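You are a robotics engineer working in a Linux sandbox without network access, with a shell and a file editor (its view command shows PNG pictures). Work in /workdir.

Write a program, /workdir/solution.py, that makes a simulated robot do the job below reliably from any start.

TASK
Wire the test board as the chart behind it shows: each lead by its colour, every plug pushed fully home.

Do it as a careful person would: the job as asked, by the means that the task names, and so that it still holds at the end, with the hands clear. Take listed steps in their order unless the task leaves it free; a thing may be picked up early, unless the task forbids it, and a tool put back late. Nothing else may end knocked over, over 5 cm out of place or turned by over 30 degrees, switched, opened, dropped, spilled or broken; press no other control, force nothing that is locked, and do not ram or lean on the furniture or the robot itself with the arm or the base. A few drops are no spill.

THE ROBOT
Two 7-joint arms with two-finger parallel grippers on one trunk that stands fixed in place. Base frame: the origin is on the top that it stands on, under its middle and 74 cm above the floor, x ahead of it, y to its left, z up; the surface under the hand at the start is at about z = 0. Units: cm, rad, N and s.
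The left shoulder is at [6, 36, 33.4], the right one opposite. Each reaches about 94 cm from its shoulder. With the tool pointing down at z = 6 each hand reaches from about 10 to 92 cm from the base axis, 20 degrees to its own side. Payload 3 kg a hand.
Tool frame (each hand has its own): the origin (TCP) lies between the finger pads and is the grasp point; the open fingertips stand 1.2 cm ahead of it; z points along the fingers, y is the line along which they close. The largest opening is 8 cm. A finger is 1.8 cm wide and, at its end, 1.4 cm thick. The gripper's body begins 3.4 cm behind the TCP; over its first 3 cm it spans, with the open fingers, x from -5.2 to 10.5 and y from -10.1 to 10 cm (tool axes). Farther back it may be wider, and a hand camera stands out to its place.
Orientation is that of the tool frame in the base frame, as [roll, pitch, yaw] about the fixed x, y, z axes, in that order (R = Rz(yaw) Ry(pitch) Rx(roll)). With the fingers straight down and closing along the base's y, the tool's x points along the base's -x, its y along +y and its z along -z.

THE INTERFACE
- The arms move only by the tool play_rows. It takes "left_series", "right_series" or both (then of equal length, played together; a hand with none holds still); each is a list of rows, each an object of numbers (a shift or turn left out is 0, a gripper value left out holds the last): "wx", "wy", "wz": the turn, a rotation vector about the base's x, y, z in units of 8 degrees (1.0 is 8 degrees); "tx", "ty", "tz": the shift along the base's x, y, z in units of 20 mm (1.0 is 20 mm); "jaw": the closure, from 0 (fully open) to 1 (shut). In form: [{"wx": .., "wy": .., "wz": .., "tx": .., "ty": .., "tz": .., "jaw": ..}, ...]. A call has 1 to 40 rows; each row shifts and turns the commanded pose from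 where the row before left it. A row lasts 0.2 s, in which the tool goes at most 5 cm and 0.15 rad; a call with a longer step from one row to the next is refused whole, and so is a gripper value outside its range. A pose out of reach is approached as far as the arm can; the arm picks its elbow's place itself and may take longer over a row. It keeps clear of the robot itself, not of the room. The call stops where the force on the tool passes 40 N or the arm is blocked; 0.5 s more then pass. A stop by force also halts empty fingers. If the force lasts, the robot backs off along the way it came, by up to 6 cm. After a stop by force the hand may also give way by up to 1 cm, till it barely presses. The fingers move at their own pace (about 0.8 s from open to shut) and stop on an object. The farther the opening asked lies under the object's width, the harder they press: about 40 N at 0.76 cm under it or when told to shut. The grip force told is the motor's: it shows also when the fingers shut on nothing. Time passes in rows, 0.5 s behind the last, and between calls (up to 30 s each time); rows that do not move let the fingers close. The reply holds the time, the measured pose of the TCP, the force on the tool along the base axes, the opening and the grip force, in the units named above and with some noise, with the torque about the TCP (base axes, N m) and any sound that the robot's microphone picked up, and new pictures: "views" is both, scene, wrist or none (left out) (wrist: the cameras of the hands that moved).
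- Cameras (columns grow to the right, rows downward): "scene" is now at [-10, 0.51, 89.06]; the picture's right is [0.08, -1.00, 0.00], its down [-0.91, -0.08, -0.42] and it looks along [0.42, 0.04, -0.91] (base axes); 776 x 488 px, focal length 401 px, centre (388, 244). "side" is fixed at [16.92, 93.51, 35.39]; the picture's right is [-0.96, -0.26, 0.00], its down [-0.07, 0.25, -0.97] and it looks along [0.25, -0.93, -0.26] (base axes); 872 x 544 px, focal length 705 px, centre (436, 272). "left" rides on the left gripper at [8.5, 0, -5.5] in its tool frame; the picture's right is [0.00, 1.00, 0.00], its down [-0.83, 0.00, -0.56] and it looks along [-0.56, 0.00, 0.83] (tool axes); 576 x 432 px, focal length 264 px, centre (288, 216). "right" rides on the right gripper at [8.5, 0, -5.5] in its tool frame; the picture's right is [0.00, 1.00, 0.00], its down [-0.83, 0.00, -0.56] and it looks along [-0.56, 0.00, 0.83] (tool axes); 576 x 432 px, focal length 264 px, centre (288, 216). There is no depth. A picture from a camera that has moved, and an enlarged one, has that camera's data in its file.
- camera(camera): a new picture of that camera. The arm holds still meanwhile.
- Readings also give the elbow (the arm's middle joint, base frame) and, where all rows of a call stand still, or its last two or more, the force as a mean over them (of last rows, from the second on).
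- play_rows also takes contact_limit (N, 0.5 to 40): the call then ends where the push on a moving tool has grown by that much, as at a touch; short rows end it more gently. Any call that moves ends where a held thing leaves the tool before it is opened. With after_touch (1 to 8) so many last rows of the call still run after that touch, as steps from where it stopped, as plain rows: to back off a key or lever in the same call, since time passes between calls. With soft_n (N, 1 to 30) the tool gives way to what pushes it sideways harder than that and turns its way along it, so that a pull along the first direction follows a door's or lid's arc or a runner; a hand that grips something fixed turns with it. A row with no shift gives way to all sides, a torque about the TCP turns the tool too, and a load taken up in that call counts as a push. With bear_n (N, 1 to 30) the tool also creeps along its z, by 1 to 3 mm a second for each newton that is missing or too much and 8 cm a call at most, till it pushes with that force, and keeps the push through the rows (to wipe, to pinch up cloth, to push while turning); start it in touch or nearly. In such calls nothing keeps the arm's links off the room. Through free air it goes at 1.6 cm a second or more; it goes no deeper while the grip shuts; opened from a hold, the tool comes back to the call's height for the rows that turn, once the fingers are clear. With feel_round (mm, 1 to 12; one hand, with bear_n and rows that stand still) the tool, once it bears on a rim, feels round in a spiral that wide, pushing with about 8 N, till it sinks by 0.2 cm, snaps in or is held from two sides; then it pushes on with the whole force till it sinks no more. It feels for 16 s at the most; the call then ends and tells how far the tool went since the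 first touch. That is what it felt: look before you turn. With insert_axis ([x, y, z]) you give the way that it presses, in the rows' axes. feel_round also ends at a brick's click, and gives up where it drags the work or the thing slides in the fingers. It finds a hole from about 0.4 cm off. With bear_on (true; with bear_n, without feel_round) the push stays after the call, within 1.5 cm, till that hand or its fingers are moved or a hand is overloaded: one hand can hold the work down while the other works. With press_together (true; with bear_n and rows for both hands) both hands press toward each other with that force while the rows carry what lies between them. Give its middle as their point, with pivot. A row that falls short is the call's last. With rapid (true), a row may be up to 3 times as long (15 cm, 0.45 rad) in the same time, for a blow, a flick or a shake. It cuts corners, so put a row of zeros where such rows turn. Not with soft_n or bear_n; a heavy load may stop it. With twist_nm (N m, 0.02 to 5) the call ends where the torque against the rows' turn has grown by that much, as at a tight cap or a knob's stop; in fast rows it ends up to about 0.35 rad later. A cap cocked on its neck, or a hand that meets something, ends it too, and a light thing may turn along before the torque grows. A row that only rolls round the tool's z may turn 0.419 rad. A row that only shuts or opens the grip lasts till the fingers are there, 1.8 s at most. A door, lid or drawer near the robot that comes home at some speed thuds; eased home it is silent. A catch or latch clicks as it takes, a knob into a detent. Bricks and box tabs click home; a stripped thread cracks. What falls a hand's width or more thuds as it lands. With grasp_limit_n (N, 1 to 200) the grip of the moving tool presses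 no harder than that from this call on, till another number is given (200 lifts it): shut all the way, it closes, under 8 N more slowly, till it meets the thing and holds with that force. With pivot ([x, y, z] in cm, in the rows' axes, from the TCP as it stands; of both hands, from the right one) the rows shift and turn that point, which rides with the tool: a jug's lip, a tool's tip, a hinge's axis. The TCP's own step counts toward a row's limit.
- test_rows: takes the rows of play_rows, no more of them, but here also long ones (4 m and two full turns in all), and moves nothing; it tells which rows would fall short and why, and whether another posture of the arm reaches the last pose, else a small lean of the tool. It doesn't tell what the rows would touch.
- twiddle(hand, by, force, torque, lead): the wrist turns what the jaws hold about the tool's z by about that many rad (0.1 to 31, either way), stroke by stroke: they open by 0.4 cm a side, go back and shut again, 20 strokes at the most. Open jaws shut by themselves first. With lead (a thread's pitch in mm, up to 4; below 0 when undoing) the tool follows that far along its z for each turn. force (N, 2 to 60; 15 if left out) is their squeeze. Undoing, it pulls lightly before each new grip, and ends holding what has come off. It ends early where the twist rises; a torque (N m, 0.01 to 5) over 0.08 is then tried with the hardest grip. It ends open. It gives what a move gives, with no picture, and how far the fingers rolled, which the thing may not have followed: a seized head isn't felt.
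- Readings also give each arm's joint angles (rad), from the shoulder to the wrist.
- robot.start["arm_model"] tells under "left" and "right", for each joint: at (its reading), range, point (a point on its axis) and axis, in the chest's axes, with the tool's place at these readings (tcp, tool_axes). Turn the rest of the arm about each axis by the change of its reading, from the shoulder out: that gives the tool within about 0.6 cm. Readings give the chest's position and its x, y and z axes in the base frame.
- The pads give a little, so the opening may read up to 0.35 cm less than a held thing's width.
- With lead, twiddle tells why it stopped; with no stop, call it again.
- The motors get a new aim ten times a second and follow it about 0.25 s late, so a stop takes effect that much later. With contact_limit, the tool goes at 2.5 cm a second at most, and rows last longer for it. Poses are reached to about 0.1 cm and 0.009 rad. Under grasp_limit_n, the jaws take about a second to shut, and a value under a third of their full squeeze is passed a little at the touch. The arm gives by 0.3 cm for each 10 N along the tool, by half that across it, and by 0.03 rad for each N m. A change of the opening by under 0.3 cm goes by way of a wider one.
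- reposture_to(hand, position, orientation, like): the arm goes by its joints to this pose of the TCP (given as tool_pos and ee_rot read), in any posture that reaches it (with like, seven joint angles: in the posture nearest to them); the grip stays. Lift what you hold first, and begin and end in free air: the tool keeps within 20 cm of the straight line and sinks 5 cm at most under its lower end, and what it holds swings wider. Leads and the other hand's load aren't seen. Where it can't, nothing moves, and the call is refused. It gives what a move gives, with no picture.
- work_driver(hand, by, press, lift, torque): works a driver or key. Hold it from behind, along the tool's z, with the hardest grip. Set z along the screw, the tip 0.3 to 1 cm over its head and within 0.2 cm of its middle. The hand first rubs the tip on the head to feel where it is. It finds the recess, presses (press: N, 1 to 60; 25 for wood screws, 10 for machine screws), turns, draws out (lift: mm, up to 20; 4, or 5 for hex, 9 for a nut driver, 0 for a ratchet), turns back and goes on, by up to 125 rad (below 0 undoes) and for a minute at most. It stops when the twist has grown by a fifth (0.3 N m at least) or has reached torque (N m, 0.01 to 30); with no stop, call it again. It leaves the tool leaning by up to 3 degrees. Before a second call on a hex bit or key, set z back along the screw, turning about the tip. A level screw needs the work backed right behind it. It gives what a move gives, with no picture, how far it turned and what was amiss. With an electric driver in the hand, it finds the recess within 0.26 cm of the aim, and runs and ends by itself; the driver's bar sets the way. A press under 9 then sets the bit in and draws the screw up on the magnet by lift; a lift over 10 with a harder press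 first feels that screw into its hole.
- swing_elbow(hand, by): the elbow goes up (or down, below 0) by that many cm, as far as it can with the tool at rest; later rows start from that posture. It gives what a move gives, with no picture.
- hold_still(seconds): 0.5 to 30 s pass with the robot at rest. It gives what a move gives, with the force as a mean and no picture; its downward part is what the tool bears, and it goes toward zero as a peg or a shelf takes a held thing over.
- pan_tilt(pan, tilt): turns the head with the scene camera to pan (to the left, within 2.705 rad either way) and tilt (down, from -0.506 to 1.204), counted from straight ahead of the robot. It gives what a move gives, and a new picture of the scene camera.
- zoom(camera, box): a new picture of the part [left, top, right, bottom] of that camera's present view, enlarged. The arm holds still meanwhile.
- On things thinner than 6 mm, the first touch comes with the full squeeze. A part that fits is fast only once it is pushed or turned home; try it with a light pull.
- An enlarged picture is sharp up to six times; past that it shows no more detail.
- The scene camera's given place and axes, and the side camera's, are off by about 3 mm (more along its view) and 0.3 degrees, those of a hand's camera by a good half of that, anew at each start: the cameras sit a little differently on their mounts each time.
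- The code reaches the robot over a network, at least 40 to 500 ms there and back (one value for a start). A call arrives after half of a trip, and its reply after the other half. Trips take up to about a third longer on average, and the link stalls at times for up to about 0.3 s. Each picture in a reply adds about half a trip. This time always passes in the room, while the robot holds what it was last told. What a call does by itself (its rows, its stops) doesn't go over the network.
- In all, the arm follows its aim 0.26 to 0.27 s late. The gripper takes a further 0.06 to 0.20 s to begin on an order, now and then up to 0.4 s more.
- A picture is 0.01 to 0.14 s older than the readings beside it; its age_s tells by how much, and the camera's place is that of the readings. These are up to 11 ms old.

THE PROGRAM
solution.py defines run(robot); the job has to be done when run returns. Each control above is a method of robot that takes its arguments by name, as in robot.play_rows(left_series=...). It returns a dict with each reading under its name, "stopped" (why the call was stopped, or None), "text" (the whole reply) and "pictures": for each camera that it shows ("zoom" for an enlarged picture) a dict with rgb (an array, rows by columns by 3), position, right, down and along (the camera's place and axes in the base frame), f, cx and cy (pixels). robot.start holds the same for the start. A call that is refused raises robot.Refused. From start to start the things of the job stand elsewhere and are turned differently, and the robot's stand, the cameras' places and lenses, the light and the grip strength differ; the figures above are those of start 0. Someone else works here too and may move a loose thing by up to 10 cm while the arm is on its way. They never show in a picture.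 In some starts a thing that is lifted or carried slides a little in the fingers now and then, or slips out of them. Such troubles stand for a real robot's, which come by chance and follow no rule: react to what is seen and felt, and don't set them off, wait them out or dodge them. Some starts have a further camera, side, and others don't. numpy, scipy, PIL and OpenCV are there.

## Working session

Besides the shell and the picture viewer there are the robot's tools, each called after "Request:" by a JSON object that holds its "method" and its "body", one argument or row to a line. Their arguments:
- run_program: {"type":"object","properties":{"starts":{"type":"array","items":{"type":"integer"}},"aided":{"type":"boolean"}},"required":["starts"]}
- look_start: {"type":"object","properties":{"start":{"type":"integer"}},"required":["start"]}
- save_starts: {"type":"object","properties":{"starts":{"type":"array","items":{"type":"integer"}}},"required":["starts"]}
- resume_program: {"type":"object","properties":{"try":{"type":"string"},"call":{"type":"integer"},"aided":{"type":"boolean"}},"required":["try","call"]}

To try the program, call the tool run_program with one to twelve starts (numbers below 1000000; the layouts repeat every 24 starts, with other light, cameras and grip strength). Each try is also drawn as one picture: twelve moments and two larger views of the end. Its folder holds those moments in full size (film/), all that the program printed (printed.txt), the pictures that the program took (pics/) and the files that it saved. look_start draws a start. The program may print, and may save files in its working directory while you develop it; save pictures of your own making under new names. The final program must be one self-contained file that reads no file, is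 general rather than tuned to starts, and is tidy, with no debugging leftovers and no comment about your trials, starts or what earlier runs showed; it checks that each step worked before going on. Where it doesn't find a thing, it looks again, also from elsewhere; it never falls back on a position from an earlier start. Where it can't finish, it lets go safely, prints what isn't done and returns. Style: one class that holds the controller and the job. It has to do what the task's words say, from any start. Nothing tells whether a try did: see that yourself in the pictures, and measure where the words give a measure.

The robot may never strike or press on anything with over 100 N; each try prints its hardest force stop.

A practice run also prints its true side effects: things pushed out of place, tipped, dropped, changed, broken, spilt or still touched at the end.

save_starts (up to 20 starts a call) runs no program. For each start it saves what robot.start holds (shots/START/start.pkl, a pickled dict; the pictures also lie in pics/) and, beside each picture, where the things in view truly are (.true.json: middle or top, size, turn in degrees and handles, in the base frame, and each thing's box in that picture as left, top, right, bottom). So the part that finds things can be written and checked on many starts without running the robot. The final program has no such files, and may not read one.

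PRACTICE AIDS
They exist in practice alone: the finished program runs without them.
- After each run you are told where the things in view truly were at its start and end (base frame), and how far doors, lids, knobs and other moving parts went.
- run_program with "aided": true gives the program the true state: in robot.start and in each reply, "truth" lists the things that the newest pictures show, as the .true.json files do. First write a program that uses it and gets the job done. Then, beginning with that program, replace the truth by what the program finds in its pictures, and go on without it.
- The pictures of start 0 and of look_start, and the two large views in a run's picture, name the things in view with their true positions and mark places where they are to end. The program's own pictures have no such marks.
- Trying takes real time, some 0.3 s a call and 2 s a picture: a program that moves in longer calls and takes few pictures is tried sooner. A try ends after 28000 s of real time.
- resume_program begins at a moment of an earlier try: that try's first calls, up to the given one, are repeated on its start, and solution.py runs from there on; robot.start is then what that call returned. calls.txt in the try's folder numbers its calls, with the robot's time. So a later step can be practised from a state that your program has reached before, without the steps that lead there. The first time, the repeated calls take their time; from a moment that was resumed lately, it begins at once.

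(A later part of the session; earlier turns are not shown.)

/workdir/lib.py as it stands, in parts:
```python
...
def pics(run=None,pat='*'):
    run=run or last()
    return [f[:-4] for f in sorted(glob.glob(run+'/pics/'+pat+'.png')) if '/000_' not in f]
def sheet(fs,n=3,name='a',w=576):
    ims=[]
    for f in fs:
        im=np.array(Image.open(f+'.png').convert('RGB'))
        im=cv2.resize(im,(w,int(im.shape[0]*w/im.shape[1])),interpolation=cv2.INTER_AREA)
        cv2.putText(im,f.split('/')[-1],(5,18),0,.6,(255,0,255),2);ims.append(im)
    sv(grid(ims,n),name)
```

View /workdir/v/a.png

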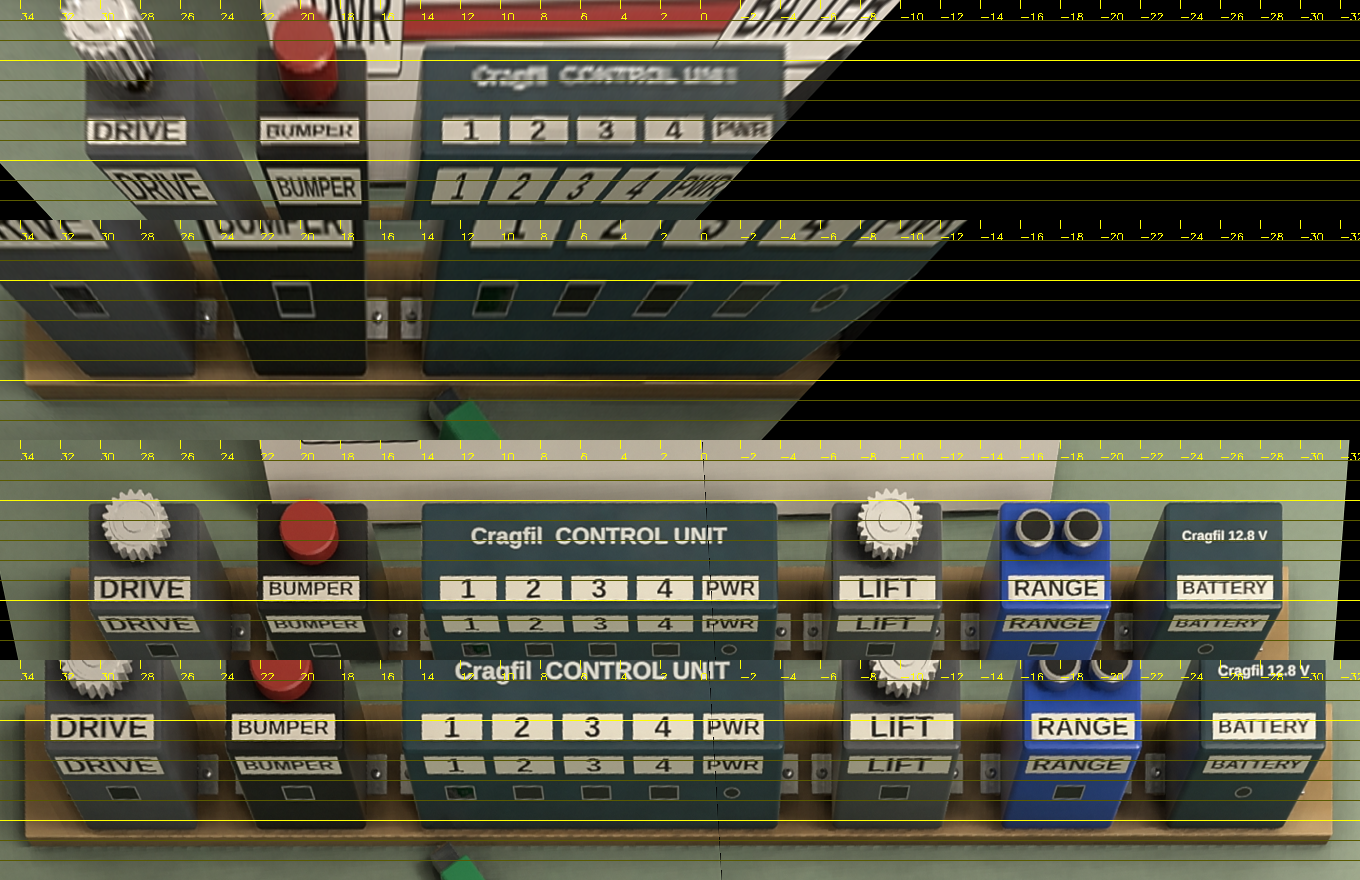

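```bash
cd /workdir && ls -la . src && cat src/10_head.py && cat src/20_vision.py
```

```text
.:
total 56
drwxr-xr-x  8 agent agent 4096 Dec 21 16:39 .
drwxr-xr-x 22 root  root  4096 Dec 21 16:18 ..
-rw-r--r--  1 agent agent 2200 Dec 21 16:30 base.py
-rw-r--r--  1 agent agent 2451 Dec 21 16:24 lib.py
-rw-r--r--  1 agent agent  704 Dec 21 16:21 mont.py
drwxr-xr-x  2 agent agent 4096 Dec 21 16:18 pics
drwxr-xr-x 21 agent agent 4096 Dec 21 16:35 runs
drwxr-xr-x 26 agent agent 4096 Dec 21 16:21 shots
-rw-r--r--  1 agent agent 3367 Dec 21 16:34 solution.py
drwxr-xr-x  2 agent agent 4096 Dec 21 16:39 src
drwxr-xr-x  3 agent agent 4096 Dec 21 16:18 start0
-rw-r--r--  1 agent agent 1053 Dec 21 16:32 t1.py
-rw-r--r--  1 agent agent 1801 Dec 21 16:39 t2.py
drwxr-xr-x  2 agent agent 4096 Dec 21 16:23 v

src:
total 32
drwxr-xr-x 2 agent agent  4096 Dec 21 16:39 .
drwxr-xr-x 8 agent agent  4096 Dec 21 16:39 ..
-rw-r--r-- 1 agent agent  1393 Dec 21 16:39 10_head.py
-rw-r--r-- 1 agent agent 17329 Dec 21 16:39 20_vision.py
"""Wires the test board as the chart behind it shows.

The head camera reads the chart and the sockets' labels and maps the leads on the table.
The hand cameras measure the sockets and each plug, on the table and in the fingers.
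Lengths are in cm, angles in rad, forces in N.
"""
from types import SimpleNamespace

import cv2
import numpy as np
from scipy.optimize import least_squares, linear_sum_assignment
from scipy.spatial.transform import Rotation

HANDS = ("left", "right")
UP = np.array([0.0, 0.0, 1.0])
TOOL_DOWN = np.diag([-1.0, 1.0, -1.0])

# Colours as (log R/G, log B/G), counted from the table's own, which cancels a camera's cast.
TINTS = {"red": (1.05, 0.04), "yellow": (0.28, -1.35), "green": (-0.77, -0.31),
         "blue": (-0.41, 0.74), "white": (0.11, 0.09)}
WOOD = (0.45, -0.36)

# A plug's own axes: x toward its tip, z up; the origin is the middle of its body.
BODY = np.array([1.4, 0.85, 0.75])      # half sizes
BEVEL = 0.16
BOOT_END = 2.4                          # behind the origin
TIP_LENGTH = {"square": 1.28, "round": 1.0}

# The board's own axes: depth into its front, across to the left, up.
SOCKET_Z, DEVICE_TOP, KNOB_TOP, PLANK_TOP = 4.0, 7.0, 8.4, 1.0
LABEL_DEPTH, PLANK_LIP = 1.0, 0.5
OUTLINE = {"square": (1.34, 0.95), "round": (0.72, 0.72)}

# The map of the table: a view from straight above.
MAP_X, MAP_Y, MAP_SCALE = (8.0, 58.0), (-64.0, 64.0), 10


# ---------------------------------------------------------------- geometry

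def wrap(angle):
    return (angle + np.pi) % (2 * np.pi) - np.pi


def heading(yaw):
    return np.array([np.cos(yaw), np.sin(yaw), 0.0])


def turned(yaw, rise=0.0, roll=0.0):
    """Axes whose x points along yaw and is raised by rise."""
    angles = np.stack(np.broadcast_arrays(roll, -np.asarray(rise), yaw), -1)
    return Rotation.from_euler("xyz", angles).as_matrix()


def tool_axes(yaw, lean=0.0):
    """Fingers down, their tips leaning along yaw, the camera trailing."""
    return turned(yaw, lean) @ TOOL_DOWN


def project(pic, points):
    rel = np.asarray(points, float) - pic["position"]
    depth = np.maximum(rel @ pic["along"], 1e-3)
    return np.stack([pic["cx"] + pic["f"] * (rel @ pic["right"]) / depth,
                     pic["cy"] + pic["f"] * (rel @ pic["down"]) / depth], -1)


def on_plane(pic, pixels, point, normal):
    """Where the rays of these pixels meet a plane."""
    pixels = np.asarray(pixels, float)
    rays = (pic["along"] + (pixels[..., :1] - pic["cx"]) / pic["f"] * pic["right"]
            + (pixels[..., 1:] - pic["cy"]) / pic["f"] * pic["down"])
    reach = (point - pic["position"]) @ normal / (rays @ normal + 1e-12)
    return pic["position"] + reach[..., None] * rays


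def sample(image, pixels, outside=0.0):
    """The image's values at pixel positions given as an array of rows by columns by 2."""
    pixels = (np.clip(pixels, -1e4, 1e4) - 0.5).astype(np.float32)
    return cv2.remap(image, pixels[..., 0], pixels[..., 1], cv2.INTER_LINEAR,
                     borderMode=cv2.BORDER_CONSTANT, borderValue=(outside,) * 3)


def map_pixels(points):
    points = np.asarray(points, float)
    return np.stack([MAP_Y[1] - points[..., 1], MAP_X[1] - points[..., 0]], -1) * MAP_SCALE


def map_points(z):
    xs = MAP_X[1] - (np.arange((MAP_X[1] - MAP_X[0]) * MAP_SCALE) + 0.5) / MAP_SCALE
    ys = MAP_Y[1] - (np.arange((MAP_Y[1] - MAP_Y[0]) * MAP_SCALE) + 0.5) / MAP_SCALE
    x, y = np.meshgrid(xs, ys, indexing="ij")
    return np.stack([x, y, np.full_like(x, z)], -1)


def lattice(xs, ys, z=0.0):
    """The points of a level grid, as a list."""
    return np.array([(x, y, z) for x in xs for y in ys], float)


# ---------------------------------------------------------------- colours

def ramp(value, low, high):
    return np.clip((value - low) / (high - low), 0, 1)


def table_shade(pic):
    """The log colour of the table in front of the board."""
    spots = lattice(np.arange(20, 42, 0.7), np.arange(-34, 34, 0.7))
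    colours = sample(pic["rgb"].astype(np.float32), project(pic, spots)[None], np.nan)[0]
    return np.nanmedian(np.log(colours + 4), 0)


def tints(rgb, shade):
    """Per pixel: log R/G, log B/G and log brightness, each less the table's."""
    log = np.log(np.asarray(rgb, np.float32) + 4) - shade.astype(np.float32)
    return np.stack([log[..., 0] - log[..., 1], log[..., 2] - log[..., 1], log.mean(-1)], -1)


def likeness(tint, target):
    """From 0 to 1: how well each pixel matches a colour, in any light."""
    size = np.hypot(*target)
    along = (tint[..., 0] * target[0] + tint[..., 1] * target[1]) / size
    aside = np.abs(tint[..., 0] * target[1] - tint[..., 1] * target[0]) / size
    if size < 0.2:
        match = ramp(along, 0.03, 0.09) * ramp(along, 0.34, 0.24) * ramp(aside, 0.17, 0.1)
    else:
        match = ramp(along, 0.2 * size, 0.6 * size) * ramp(aside - 0.25 * along, 0.18, 0.08)
    return match.astype(np.float32)


# ---------------------------------------------------------------- chart and labels

def lettering(rgb, corners):
    """The word inside a light quadrilateral, scaled to a standard size, and its shape."""
    corners = np.float32(corners)
    width = np.linalg.norm(corners[1] - corners[0]) / np.linalg.norm(corners[3] - corners[0])
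    size = (int(60 * width), 60)
    frame = np.float32([(0, 0), (size[0], 0), size, (0, size[1])])
    grey = cv2.warpPerspective(cv2.cvtColor(rgb, cv2.COLOR_RGB2GRAY),
                               cv2.getPerspectiveTransform(corners, frame), size)[5:-5, 4:-4]
    paper, dark = np.percentile(grey, 80), np.percentile(grey, 2)
    ink = ramp(grey.astype(np.float32), paper, min(dark, paper - 10))
    rows = np.flatnonzero((ink > 0.6).sum(1) >= 3)
    columns = np.flatnonzero((ink[6:-6] > 0.6).sum(0) >= 3)
    if len(rows) < 8 or len(columns) < 4:
        return None
    ink = ink[rows[0]:rows[-1] + 1, columns[0]:columns[-1] + 1].astype(np.float32)
    word = cv2.GaussianBlur(cv2.resize(ink, (72, 20), interpolation=cv2.INTER_AREA), (0, 0), 1.3)
    word = (word - word.mean()).ravel()
    return SimpleNamespace(ink=word / np.linalg.norm(word), shape=np.log(ink.shape[1] / ink.shape[0]))


def same_word(one, other):
    return float(one.ink @ other.ink) - 0.3 * max(0.0, abs(one.shape - other.shape) - 0.2)


def quadrilaterals(mask, least_area, most_area):
    """Corners, clockwise from the top left, of the four-sided patches of a mask."""
    count, parts, stats, _ = cv2.connectedComponentsWithStats(mask.astype(np.uint8), connectivity=4)
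    found = []
    for index in range(1, count):
        left, top, width, height, area = stats[index]
        inside = 0 < left < mask.shape[1] - width and 0 < top < mask.shape[0] - height
        if not inside or not 0.4 * least_area < area < most_area or width > 8 * height:
            continue
        rows, columns = np.nonzero(parts[top:top + height, left:left + width] == index)
        hull = cv2.convexHull(np.stack([columns + left, rows + top], 1).astype(np.float32))[:, 0]
        corners = hull[np.argmax(hull @ np.array([(-1, 1, 1, -1), (-1, -1, 1, 1)]), 0)]
        hull_area = cv2.contourArea(hull)
        if least_area < hull_area < min(most_area, 1.15 * cv2.contourArea(corners)):
            found.append(corners)
    return found


def read_chart(pic):
    """The chart's rows, each a colour with the two words that it joins."""
    rgb = pic["rgb"]
    grey = cv2.GaussianBlur(cv2.cvtColor(rgb, cv2.COLOR_RGB2GRAY), (0, 0), 0.6).astype(np.float32)
    paper = cv2.morphologyEx(grey, cv2.MORPH_CLOSE, np.ones((15, 15), np.uint8))
    light = (grey > 0.86 * paper) & (grey > 0.75 * np.median(grey))
    boxes = [(box, lettering(rgb, box)) for box in quadrilaterals(light, 1100, 9000)]
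    boxes = [(box, word) for box, word in boxes if word and np.ptp(box[:, 1]) > 20]
    rows = []
    for box, word in boxes:
        start, height = box[1:3].mean(0), np.ptp(box[:, 1])
        for other, other_word in boxes:
            span = other[[0, 3]].mean(0) - start
            if span[0] < 3 * height or abs(span[1]) > 0.5 * height:
                continue
            band = start + np.linspace(0.15, 0.85, 15)[None, :, None] * span + 0.5
            beside = band + (0, 0.38 * height)
            colour, blank = (np.median(np.log(sample(rgb, line)[0] + 4.0), 0) for line in (band, beside))
            tint = tints(np.exp(colour) - 4, blank)[:2] + TINTS["white"]
            name = min(TINTS, key=lambda name: np.linalg.norm(tint - TINTS[name]))
            rows.append(SimpleNamespace(colour=name, words=(word, other_word)))
    return rows


def find_plank(pic, shade):
    """The two ends of the front of the board's wooden plank, left first."""
    points = map_points(PLANK_TOP / 2)
    wood = likeness(tints(sample(pic["rgb"], project(pic, points)), shade), WOOD) > 0.5
    wood = cv2.morphologyEx(wood.astype(np.uint8), cv2.MORPH_OPEN, np.ones((1, 15), np.uint8))
    wood = cv2.morphologyEx(wood, cv2.MORPH_CLOSE, np.ones((1, 81), np.uint8))
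    count, parts, stats, _ = cv2.connectedComponentsWithStats(wood)
    if count < 2:
        return None
    index = 1 + np.argmax(stats[1:, cv2.CC_STAT_WIDTH])
    if stats[index, cv2.CC_STAT_WIDTH] < 45 * MAP_SCALE:
        return None
    plank = points[parts == index]
    return [plank[np.abs(plank[:, 1] - end) < 6].min(0) * (1, 0, 0) + (0, end, 0)
            for end in (plank[:, 1].max(), plank[:, 1].min())]


def read_labels(pic, middle):
    """The labels on the devices' tops about this point: their places and words."""
    scale = 25
    ahead, across = np.meshgrid(-np.arange(-5, 4, 1 / scale), -np.arange(-26, 26, 1 / scale), indexing="ij")
    points = np.stack([middle[0] + ahead, middle[1] + across, np.full_like(ahead, DEVICE_TOP)], -1)
    pixels = project(pic, points)
    rgb = sample(pic["rgb"], pixels)
    white = rgb.min(2).astype(np.float32)
    light = white > 0.62 * cv2.dilate(cv2.blur(white, (5, 5)), np.ones((scale, scale), np.uint8))
    light &= white > 0.55 * np.percentile(white, 97)
    labels = []
    for box in quadrilaterals(light, 2.2 * scale ** 2, 7.5 * scale ** 2):
        column, row = np.round(box.mean(0)).astype(int)
        width, height = (np.linalg.norm(box[k] - box[0]) / scale for k in (1, 3))
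        whole = 12 < pixels[row, [int(box[0, 0]), int(box[1, 0])], 0].min() and \
            pixels[row, int(box[1, 0]), 0] < pic["rgb"].shape[1] - 12
        word = lettering(rgb, box)
        if whole and word and 1.0 < height < 1.5 and 2.3 < width < 5.4:
            labels.append(SimpleNamespace(place=points[row, column], word=word))
    return labels


def find_outline(pic, centre, yaw, shape, window):
    """The pixel at the middle of a socket's bright outline near centre, and its contrast."""
    scale, half = 40, 1.0
    steps = np.arange(-round((window + half) * scale), round((window + half) * scale) + 1) / scale
    across = turned(yaw)[:, 1]
    points = centre + steps[None, :, None] * across + steps[:, None, None] * UP
    grey = sample(np.log(pic["rgb"].mean(2, dtype=np.float32) + 10), project(pic, points), 4.0)
    offsets = np.abs(np.arange(-half * scale, half * scale + 1) / scale)
    z, y = np.meshgrid(offsets, offsets, indexing="ij")
    width, height = OUTLINE[shape]
    off_line = np.hypot(y, z) - width / 2 if shape == "round" else np.maximum(y - width / 2, z - height / 2)
    line, margin = np.exp(-(off_line / 0.06) ** 2), np.exp(-(off_line / 0.16) ** 2)
    kernel = (line / line.sum() - margin / margin.sum()).astype(np.float32)
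    ridge = np.minimum(cv2.morphologyEx(grey, cv2.MORPH_TOPHAT, np.ones((11, 11), np.uint8)), 0.45)
    response = cv2.matchTemplate(ridge, kernel, cv2.TM_CCORR)
    peak = np.unravel_index(np.argmax(response), response.shape)
    near = np.maximum(response - 0.75 * response[peak], 0)
    rows, columns = np.indices(response.shape)
    near *= np.hypot(rows - peak[0], columns - peak[1]) < 6
    if near.sum() <= 0:
        return None, 0.0
    shift = [(near * index).sum() / near.sum() / scale - window for index in (rows, columns)]
    return project(pic, centre + shift[0] * UP + shift[1] * across), float(response[peak])


# ---------------------------------------------------------------- plugs and cables

def colour_maps(views, shade):
    """For each colour, where on the table's map it shows. A view is a picture and its rows in use."""
    points = map_points(0.7)
    tint = np.zeros(points.shape, np.float32)
    seen = np.zeros(points.shape[:2], np.float32)
    for pic, rows in views:
        pixels = project(pic, points)
        margin = np.minimum(pixels, (pic["rgb"].shape[1], rows) - pixels).min(-1)
        better = margin > np.maximum(seen, 1.5)
        rgb = cv2.GaussianBlur(pic["rgb"].astype(np.float32), (0, 0), 0.6)
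        tint[better], seen[better] = tints(sample(rgb, pixels), shade)[better], margin[better]
    maps = {name: likeness(tint, target) for name, target in TINTS.items()}
    bright = np.where(seen > 0, tint[..., 2], 9).astype(np.float32)
    coloured = cv2.dilate(sum(maps[name] for name in maps if name != "white"), np.ones((5, 5), np.uint8)) > 0.3
    ground = cv2.erode(np.where(coloured, 9, cv2.medianBlur(bright, 5)).astype(np.float32), np.ones((29, 29), np.uint8))
    ground = cv2.dilate(np.where(ground > 8, -9, ground).astype(np.float32), np.ones((29, 29), np.uint8))
    maps["white"] *= ramp(bright - ground, 0.08, 0.22) * ramp(bright, -0.5, -0.3)
    return {name: (value * (seen > 0)).astype(np.float32) for name, value in maps.items()}


def plug_pattern():
    """Spots round a plug seen from above, weighted by whether its colour belongs there."""
    groups = [(lattice(np.linspace(-1.15, 1.15, 6), np.linspace(-0.6, 0.6, 4)), 1.0),
              (lattice(np.linspace(-3.2, -1.7, 5), [0.0]), 0.35),
              (lattice(np.linspace(-1.2, 1.2, 5), [-1.35, 1.35]), -0.5),
              (lattice([-2.2, -2.6], [-0.8, 0.8]), -0.25),
              (lattice([2.1], [-0.8, 0.0, 0.8]), -0.1),
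              (lattice([3.3, 3.8], [-0.2, 0.0, 0.2]), -0.2)]
    return (np.concatenate([spots for spots, _ in groups]),
            np.concatenate([np.full(len(spots), weight / len(spots)) for spots, weight in groups]))


def find_plugs(mask, colour):
    """The plugs in one colour's map, the clearest first."""
    thickness = cv2.distanceTransform((mask > 0.4).astype(np.uint8), cv2.DIST_L2, 5) / MAP_SCALE
    ridge = (thickness > 0.45) & (thickness > cv2.dilate(thickness, np.ones((5, 5), np.uint8)) - 0.12)
    centres = map_points(BODY[2])[ridge & (thickness < 2.0)]
    centres = centres[::1 + len(centres) // 1500]
    if not len(centres):
        return []
    spots, weights = plug_pattern()
    yaws = np.radians(np.arange(-180, 180, 4))
    scores = np.stack([sample(mask, map_pixels(centres[:, None] + spots @ turned(yaw).T)) @ weights
                       for yaw in yaws], 1)
    plugs = []
    while scores.max() > 0.62:
        best, turn = np.unravel_index(np.argmax(scores), scores.shape)
        near = np.linalg.norm(centres - centres[best], axis=1) < 1.5
        share = np.maximum(scores - scores[best, turn] + 0.04, 0) * near[:, None]
        share *= np.abs(wrap(yaws - yaws[turn])) < 0.5
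        plugs.append(SimpleNamespace(
            colour=colour, score=float(scores[best, turn]), centre=share.sum(1) @ centres / share.sum(),
            yaw=float(np.angle(share.sum(0) @ np.exp(1j * yaws)))))
        scores[near] = 0
    return plugs


def trace_cable(mask, plug, length):
    """Points every half cm along a plug's cable, from the boot on, with the yaw toward the plug."""
    point, yaw, missed, path = plug.centre - (BOOT_END - 0.5) * heading(plug.yaw), plug.yaw, 0, []
    bends = np.linspace(-0.4, 0.4, 17)
    while len(path) < 2 * length and missed < 5:
        ways = -np.stack([heading(yaw + bend) for bend in bends])
        ahead = point + ways[:, None] * np.linspace(0.4, 1.6, 5)[:, None]
        support = sample(mask, map_pixels(ahead)).mean(1)
        best = np.argmax(support - 0.3 * bends ** 2)
        missed = missed + 1 if support[best] < 0.25 else 0
        point, yaw = point + 0.5 * ways[best], yaw + bends[best]
        path.append((point, yaw))
    return path[:len(path) - missed]


def box_edges(keep=lambda middle: True):
    """Spots on the edges of a plug's body, short of its bevel, and each edge's direction."""
    inner, spots, ways = BODY - BEVEL, [], []
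    for axis in range(3):
        for one in (-1, 1):
            for other in (-1, 1):
                middle = np.roll([0, one, other], axis) * inner
                for step in np.linspace(-0.9, 0.9, 9 if axis == 0 else 6) if keep(middle) else ():
                    ways.append(np.eye(3)[axis])
                    spots.append(middle + step * inner * ways[-1])
    return np.array(spots), np.array(ways)


def outline_match(pic, match, centres, axes, edges, margin):
    """For each pose of a plug's body: how well its outline parts its colour from the rest."""
    spots, ways = edges
    eye = np.einsum("nji,nj->ni", axes, pic["position"] - centres)
    normals = np.cross(ways, eye[:, None] - spots)
    normals /= np.linalg.norm(normals, axis=-1, keepdims=True)
    outward = np.sign(spots) * (1 - ways)
    normals *= np.sign((normals * outward).sum(-1, keepdims=True))
    on_rim = ramp((normals * outward + ways).min(-1), -0.06, 0.0)
    inside, outside = (
        sample(match, project(pic, centres[:, None] + (spots + reach * normals) @ axes.transpose(0, 2, 1)))
        for reach in (BEVEL - margin, BEVEL + margin))
    return ((inside - outside) * on_rim).sum(1) / np.maximum(on_rim.sum(1), 1)


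def fit_plug(pic, match, poses, spread, edges):
    """The pose of a plug's body that best fits the picture, with its score from 0 to 1.

    poses turns rows of parameters into centres and axes; the search starts spread wide round zero.
    """
    random = np.random.default_rng(0)
    spread = np.asarray(spread, float)
    mean, scatter = np.zeros(len(spread)), np.eye(len(spread))
    for margin in (0.4, 0.3, 0.22, 0.16, 0.12, 0.09, 0.07, 0.05, 0.04, 0.04, 0.04):
        blur = 0.6 * margin * pic["f"] / np.linalg.norm(poses(mean[None] * spread)[0][0] - pic["position"])
        trials = random.multivariate_normal(mean, scatter, 700)
        scores = outline_match(pic, cv2.GaussianBlur(match, (0, 0), blur), *poses(trials * spread), edges, margin)
        best = trials[np.argsort(scores - 0.002 * (trials ** 2).sum(1))[-50:]]
        mean, scatter = best.mean(0), 1.6 * np.cov(best.T) + 1e-5 * np.eye(len(spread))
    centres, axes = poses(mean[None] * spread)
    score = outline_match(pic, match, centres, axes, edges, 0.08)[0]
    return SimpleNamespace(centre=centres[0], axes=axes[0], values=mean * spread, score=float(score))
```

```bash
cd /workdir && cat lib.py base.py t2.py; ls runs; ls runs/008_start1/pics; cat shots/0/pics/000_scene.true.json | head -c 5000
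```

```text
import pickle,numpy as np,cv2,sys,json
from PIL import Image
def sv(a,n): Image.fromarray(np.clip(a,0,255).astype(np.uint8)).save('/workdir/v/'+n+'.png')
def proj(p,P):
    d=np.asarray(P,float)-np.asarray(p['position'])
    z=d@np.asarray(p['along'])
    return np.stack([p['cx']+p['f']*(d@np.asarray(p['right']))/z,p['cy']+p['f']*(d@np.asarray(p['down']))/z],-1)
def top(p,x0,x1,y0,y1,s,z=0):
    xs=np.arange(x1,x0,-1/s);ys=np.arange(y1,y0,-1/s)
    X,Y=np.meshgrid(xs,ys,indexing='ij')
    uv=proj(p,np.stack([X,Y,np.full_like(X,z)],-1)).astype(np.float32)
    return cv2.remap(p['rgb'],uv[...,0]-.5,uv[...,1]-.5,cv2.INTER_CUBIC)
def load(path):
    p=json.load(open(path+'.json')); p['rgb']=np.array(Image.open(path+'.png').convert('RGB'))
    for k in ('position','right','down','along'): p[k]=np.array(p[k])
    return p
def grid(ims,n):
    h=max(i.shape[0] for i in ims);w=max(i.shape[1] for i in ims)
    ims=[np.pad(i,((0,h-i.shape[0]),(0,w-i.shape[1]),(0,0))) for i in ims]
    while len(ims)%n: ims.append(np.zeros_like(ims[0]))
    return np.vstack([np.hstack(ims[i:i+n]) for i in range(0,len(ims),n)])
def ray(p,uv):
    uv=np.asarray(uv,float)
    d=p['along']+(uv[...,:1]-p['cx'])/p['f']*p['right']+(uv[...,1:]-p['cy'])/p['f']*p['down']
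    return d/np.linalg.norm(d,axis=-1,keepdims=True)
def tri(obs):
    A=np.zeros((3,3));b=np.zeros(3)
    for p,uv in obs:
        d=ray(p,uv);M=np.eye(3)-np.outer(d,d);A+=M;b+=M@p['position']
    X=np.linalg.solve(A,b)
    return X.round(2),[(proj(p,X)-uv).round(1) for p,uv in obs]
def hit(p,uv,ax,val):
    d=ray(p,uv);t=(val-p['position'][ax])/d[...,ax]
    return p['position']+t[...,None]*d
def front(p,x,y0,y1,z0,z1,s):
    ys=np.arange(y1,y0,-1/s);zs=np.arange(z1,z0,-1/s)
    Z,Y=np.meshgrid(zs,ys,indexing='ij')
    uv=proj(p,np.stack([np.full_like(Y,x),Y,Z],-1)).astype(np.float32)
    return cv2.remap(p['rgb'],uv[...,0]-.5,uv[...,1]-.5,cv2.INTER_CUBIC)
import glob
def last(): return sorted(glob.glob('/workdir/runs/*'))[-1]
def pics(run=None,pat='*'):
    run=run or last()
    return [f[:-4] for f in sorted(glob.glob(run+'/pics/'+pat+'.png')) if '/000_' not in f]
def sheet(fs,n=3,name='a',w=576):
    ims=[]
    for f in fs:
        im=np.array(Image.open(f+'.png').convert('RGB'))
        im=cv2.resize(im,(w,int(im.shape[0]*w/im.shape[1])),interpolation=cv2.INTER_AREA)
        cv2.putText(im,f.split('/')[-1],(5,18),0,.6,(255,0,255),2);ims.append(im)
    sv(grid(ims,n),name)
import numpy as np, cv2, pickle
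from scipy.spatial.transform import Rotation as Rot
DOWN=np.diag([-1.,1,-1])
def ori(yaw=0,pitch=0):
    return Rot.from_euler('z',yaw).as_matrix()@Rot.from_euler('y',-pitch).as_matrix()@DOWN
class B:
    def __init__(s,robot):
        s.r=robot; s.s=robot.start
    def pose(s,h):
        return np.array(s.s[h+'_tool_pos']),Rot.from_euler('xyz',s.s[h+'_ee_rot']).as_matrix()
    def rows(s,h,p,R,jaw=None,step=4.,n=None):
        p0,R0=s.pose(h)
        if R is None:R=R0
        d=np.array(p,float)-p0; w=Rot.from_matrix(R@R0.T).as_rotvec()
        n=n or int(max(1,np.ceil(np.linalg.norm(d)/step),np.ceil(np.linalg.norm(w)/.13)))
        row=dict(zip(('tx','ty','tz','wx','wy','wz'),map(float,np.r_[d/n/2,np.degrees(w)/n/8])))
        if jaw is not None: row['jaw']=jaw
        return [row]*n
    def go(s,h,p,R=None,jaw=None,step=4.,n=None,**k):
        s.s=s.r.play_rows(**{h+'_series':s.rows(h,p,R,jaw,step,n)},**k)
        s.rep(h,p)
        return s.s
    def rep(s,h,p=None):
        print(round(s.s['time_s'],1),h,'aim',None if p is None else np.round(p,2),'at',s.s[h+'_tool_pos'],s.s[h+'_ee_rot'],'F',s.s[h+'_contact_force'],'w',s.s[h+'_width'],s.s[h+'_grip_force'],s.s['stopped'],'q',s.s[h+'_joint angles'])
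    def rel(b,h,d,n=1,z=0,jaw=None,**k):
        p0=np.array(b.s[h+'_tool_pos'])
        row=dict(tx=d[0]/2/n,ty=d[1]/2/n,tz=d[2]/2/n)
        if jaw is not None: row['jaw']=jaw
        b.s=b.r.play_rows(**{h+'_series':[row]*n+[{'tx':0}]*z},**k)
        extra={a:v for a,v in b.s.items() if not a.startswith(('left_','right_','chest','head','pictures','text','time','stopped','left joints','right joints'))}
        print(b.s['time_s'],d,b.s[h+'_tool_pos'],b.s[h+'_ee_rot'],b.s.get(h+'_mean force',b.s[h+'_contact_force']),b.s[h+'_width'],b.s['stopped'],extra or '')
        return b.s
    def zoomat(b,cam,p,P,zoom):
        d=np.array(P,float)-p['position'];z=d@p['along'];u=p['cx']+p['f']*(d@p['right'])/z;v=p['cy']+p['f']*(d@p['down'])/z
        H,W=p['rgb'].shape[:2];w=W/zoom/2;h=H/zoom/2
        u=np.clip(u,w,W-w);v=np.clip(v,h,H-h)
        return b.r.zoom(camera=cam,box=[float(u-w),float(v-h),float(u+w),float(v+h)])['pictures']['zoom']
from lib import *
exec(open('src/10_head.py').read()+open('src/20_vision.py').read())
import time
np.set_printoptions(precision=2,suppress=True,linewidth=200)
errs=[]
for s in range(1,13):
    f=pics('runs/008_start%d'%s);P=[load(g) for g in f]
    T=json.load(open(f'shots/{s}/pics/000_scene.true.json'))['things']
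    sh=table_shade(P[0]);pl=find_plank(P[0],sh)
    rows=read_chart(P[1])
    mid=(pl[0]+pl[1])/2
    labs=[]
    for p,dy in((P[2],16),(P[3],-16)):
        for l in read_labels(p,mid+[1,dy,0]):
            if all(np.linalg.norm(l.place-o.place)>1.5 for o in labs): labs.append(l)
    labs.sort(key=lambda l:-l.place[1])
    M=np.array([[same_word(w,l.word) for l in labs] for r in rows for w in r.words])
    i,j=linear_sum_assignment(-M)
    M2=M.copy();M2[i,j]=-1
    print(s,*pl,''.join(r.colour[0] for r in rows),len(labs),j,M[i,j].min().round(2),(M[i,j]-M2.max(1)).min().round(2),(np.mean([l.place[0] for l in labs])-mid[0]).round(2))
    t0=time.time()
    maps=colour_maps([(P[4],488),(P[5],488)],sh)
    pts=map_points(0)
    for c in maps:
        m=maps[c]*~((pts[...,0]>mid[0])&(pts[...,1]<pl[0][1]+1)&(pts[...,1]>pl[1][1]-1))
        got=find_plugs(m,c)
        for g in got:
            t=min([t for t in T if t['name']==c+' plug'],key=lambda t:np.linalg.norm(g.centre-t['centre']))
            e=np.r_[(g.centre-t['centre'])[:2],np.degrees(wrap(g.yaw-np.radians(t['yaw']+90))),g.score]
            errs.append(e)
            if len(got)!=2 or abs(e[2])>8 or np.hypot(*e[:2])>1.2: print('   ',c,len(got),g.centre,e)
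        if len(got)<2: print('   missing',c)
    if s==6: sv(np.stack([maps['red']+maps['yellow']+maps['white'],maps['green']+maps['yellow']+maps['white'],maps['blue']+maps['white']],-1)*255,'a')
print(time.time()-t0,np.percentile(errs,[2,50,98],axis=0))
003_start0
004_start0
005_start0
006_start0
007_start0
008_start1
008_start10
008_start11
008_start12
008_start2
008_start3
008_start4
008_start5
008_start6
008_start7
008_start8
008_start9
009_start0
010_start0
000_left.json
000_left.png
000_right.json
000_right.png
000_scene.json
000_scene.png
000_side.json
000_side.png
002_scene.json
002_scene.png
003_zoom.json
003_zoom.png
004_zoom.json
004_zoom.png
005_zoom.json
005_zoom.png
006_zoom.json
006_zoom.png
007_zoom.json
007_zoom.png
011_left.json
011_left.png
012_zoom.json
012_zoom.png
014_left.json
014_left.png
{"time_s": 0.0, "things": [{"name": "green lead", "centre": [29.9, 10.4, 0.3], "corners": [[23.2, 11.4, 0.2], [27.6, 5.0, 0.2], [40.2, 10.3, 0.7], [34.1, 18.7, 0.7]], "top_z": 0.7, "box": [330, 209, 384, 273]}, {"name": "green plug", "centre": [36.0, 20.1, 0.8], "size": [1.7, 1.5, 5.1], "yaw": -54.0, "tilt": 90, "foot_top_z": [0.0, 1.5], "box": [319, 211, 331, 229]}, {"name": "green plug", "centre": [42.1, 11.6, 0.8], "size": [1.7, 1.5, 5.1], "yaw": -54.0, "tilt": 90, "foot_top_z": [0.0, 1.5], "box": [355, 193, 368, 210]}, {"name": "yellow lead", "centre": [16.2, -4.6, 0.5], "corners": [[11.1, -8.0, 0.2], [24.1, -10.2, 0.8], [24.8, -1.2, 0.8], [12.3, 0.3, 0.5]], "top_z": 0.8, "box": [393, 269, 446, 333]}, {"name": "yellow plug", "centre": [27.2, -1.6, 0.8], "size": [1.7, 1.5, 5.1], "yaw": -100.0, "tilt": 90, "foot_top_z": [0.0, 1.5], "box": [405, 249, 414, 269]}, {"name": "yellow plug", "centre": [26.4, -10.4, 0.8], "size": [1.7, 1.5, 5.1], "yaw": -95.0, "tilt":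 88, "foot_top_z": [0.0, 1.6], "box": [442, 255, 450, 275]}, {"name": "blue lead", "centre": [26.5, 30.4, 0.3], "corners": [[21.1, 33.4, 0.2], [23.5, 24.9, 0.2], [36.2, 29.2, 0.7], [31.8, 38.6, 0.7]], "top_z": 0.7, "box": [249, 217, 302, 276]}, {"name": "blue plug", "centre": [34.0, 39.6, 0.8], "size": [1.7, 1.5, 5.1], "yaw": -65.0, "tilt": 90, "foot_top_z": [0.0, 1.5], "box": [242, 212, 252, 231]}, {"name": "blue plug", "centre": [38.3, 30.2, 0.8], "size": [1.7, 1.5, 5.1], "yaw": -65.0, "tilt": 90, "foot_top_z": [0.0, 1.5], "box": [283, 200, 293, 217]}, {"name": "white lead", "centre": [22.0, -4.0, 0.3], "corners": [[16.3, -1.5, 0.2], [18.7, -9.4, 0.2], [31.5, -6.7, 0.7], [28.4, 3.5, 0.7]], "top_z": 0.7, "box": [388, 245, 444, 307]}, {"name": "white plug", "centre": [30.7, 4.0, 0.8], "size": [1.7, 1.5, 5.1], "yaw": -76.0, "tilt": 90, "foot_top_z": [0.0, 1.5], "box": [383, 234, 392, 254]}, {"name": "white plug", "centre": [33.7, -6.0, 0.8], "size": [1.7, 1.5, 5.1], "yaw": -72.0, "tilt": 90, "foot_top_z": [0.0, 1.5], "box": [424, 227, 434, 246]}, {"name": "red lead", "centre": [14.3, -17.6, 0.3], "corners": [[8.8, -20.2, 0.2], [19.7, -25.8, 0.7], [24.1, -16.3, 0.7], [12.2, -11.8, 0.2]], "top_z": 0.7, "box": [449, 276, 513, 345]}, {"name": "red plug", "centre": [26.0, -17.2, 0.8], "size": [1.7, 1.5, 4.8], "yaw": -115.0, "tilt": 90, "foot_top_z": [0.0, 1.5], "box": [469, 260, 481, 277]}, {"name": "red plug", "centre": [21.7, -26.7, 0.8], "size": [1.7, 1.5, 4.8], "yaw": -115.0, "tilt": 90, "foot_top_z": [0.0, 1.5], "box": [510, 281, 522, 298]}, {"name": "wiring chart", "centre": [64.0, 2.1, 13.3], "size": [42.0, 19.3, 26.5], "yaw": -89.0, "tilt": 0, "foot_top_z": [0.0, 26.5], "box": [318, 39, 503, 169]}]}
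```

```bash
cd /workdir && python -c "
from lib import *
sheet(pics('runs/008_start6'),3,'a',w=640)
"; cat runs/008_start6/calls.txt | head -20
```

```text
1 2.7 s play_rows
2 3.8 s pan_tilt
3 3.9 s zoom
4 4.0 s zoom
5 4.2 s zoom
6 4.3 s zoom
7 4.4 s zoom
8 6.6 s play_rows
9 8.2 s play_rows
10 8.3 s camera
11 8.4 s zoom
12 9.6 s play_rows
13 9.7 s camera
```

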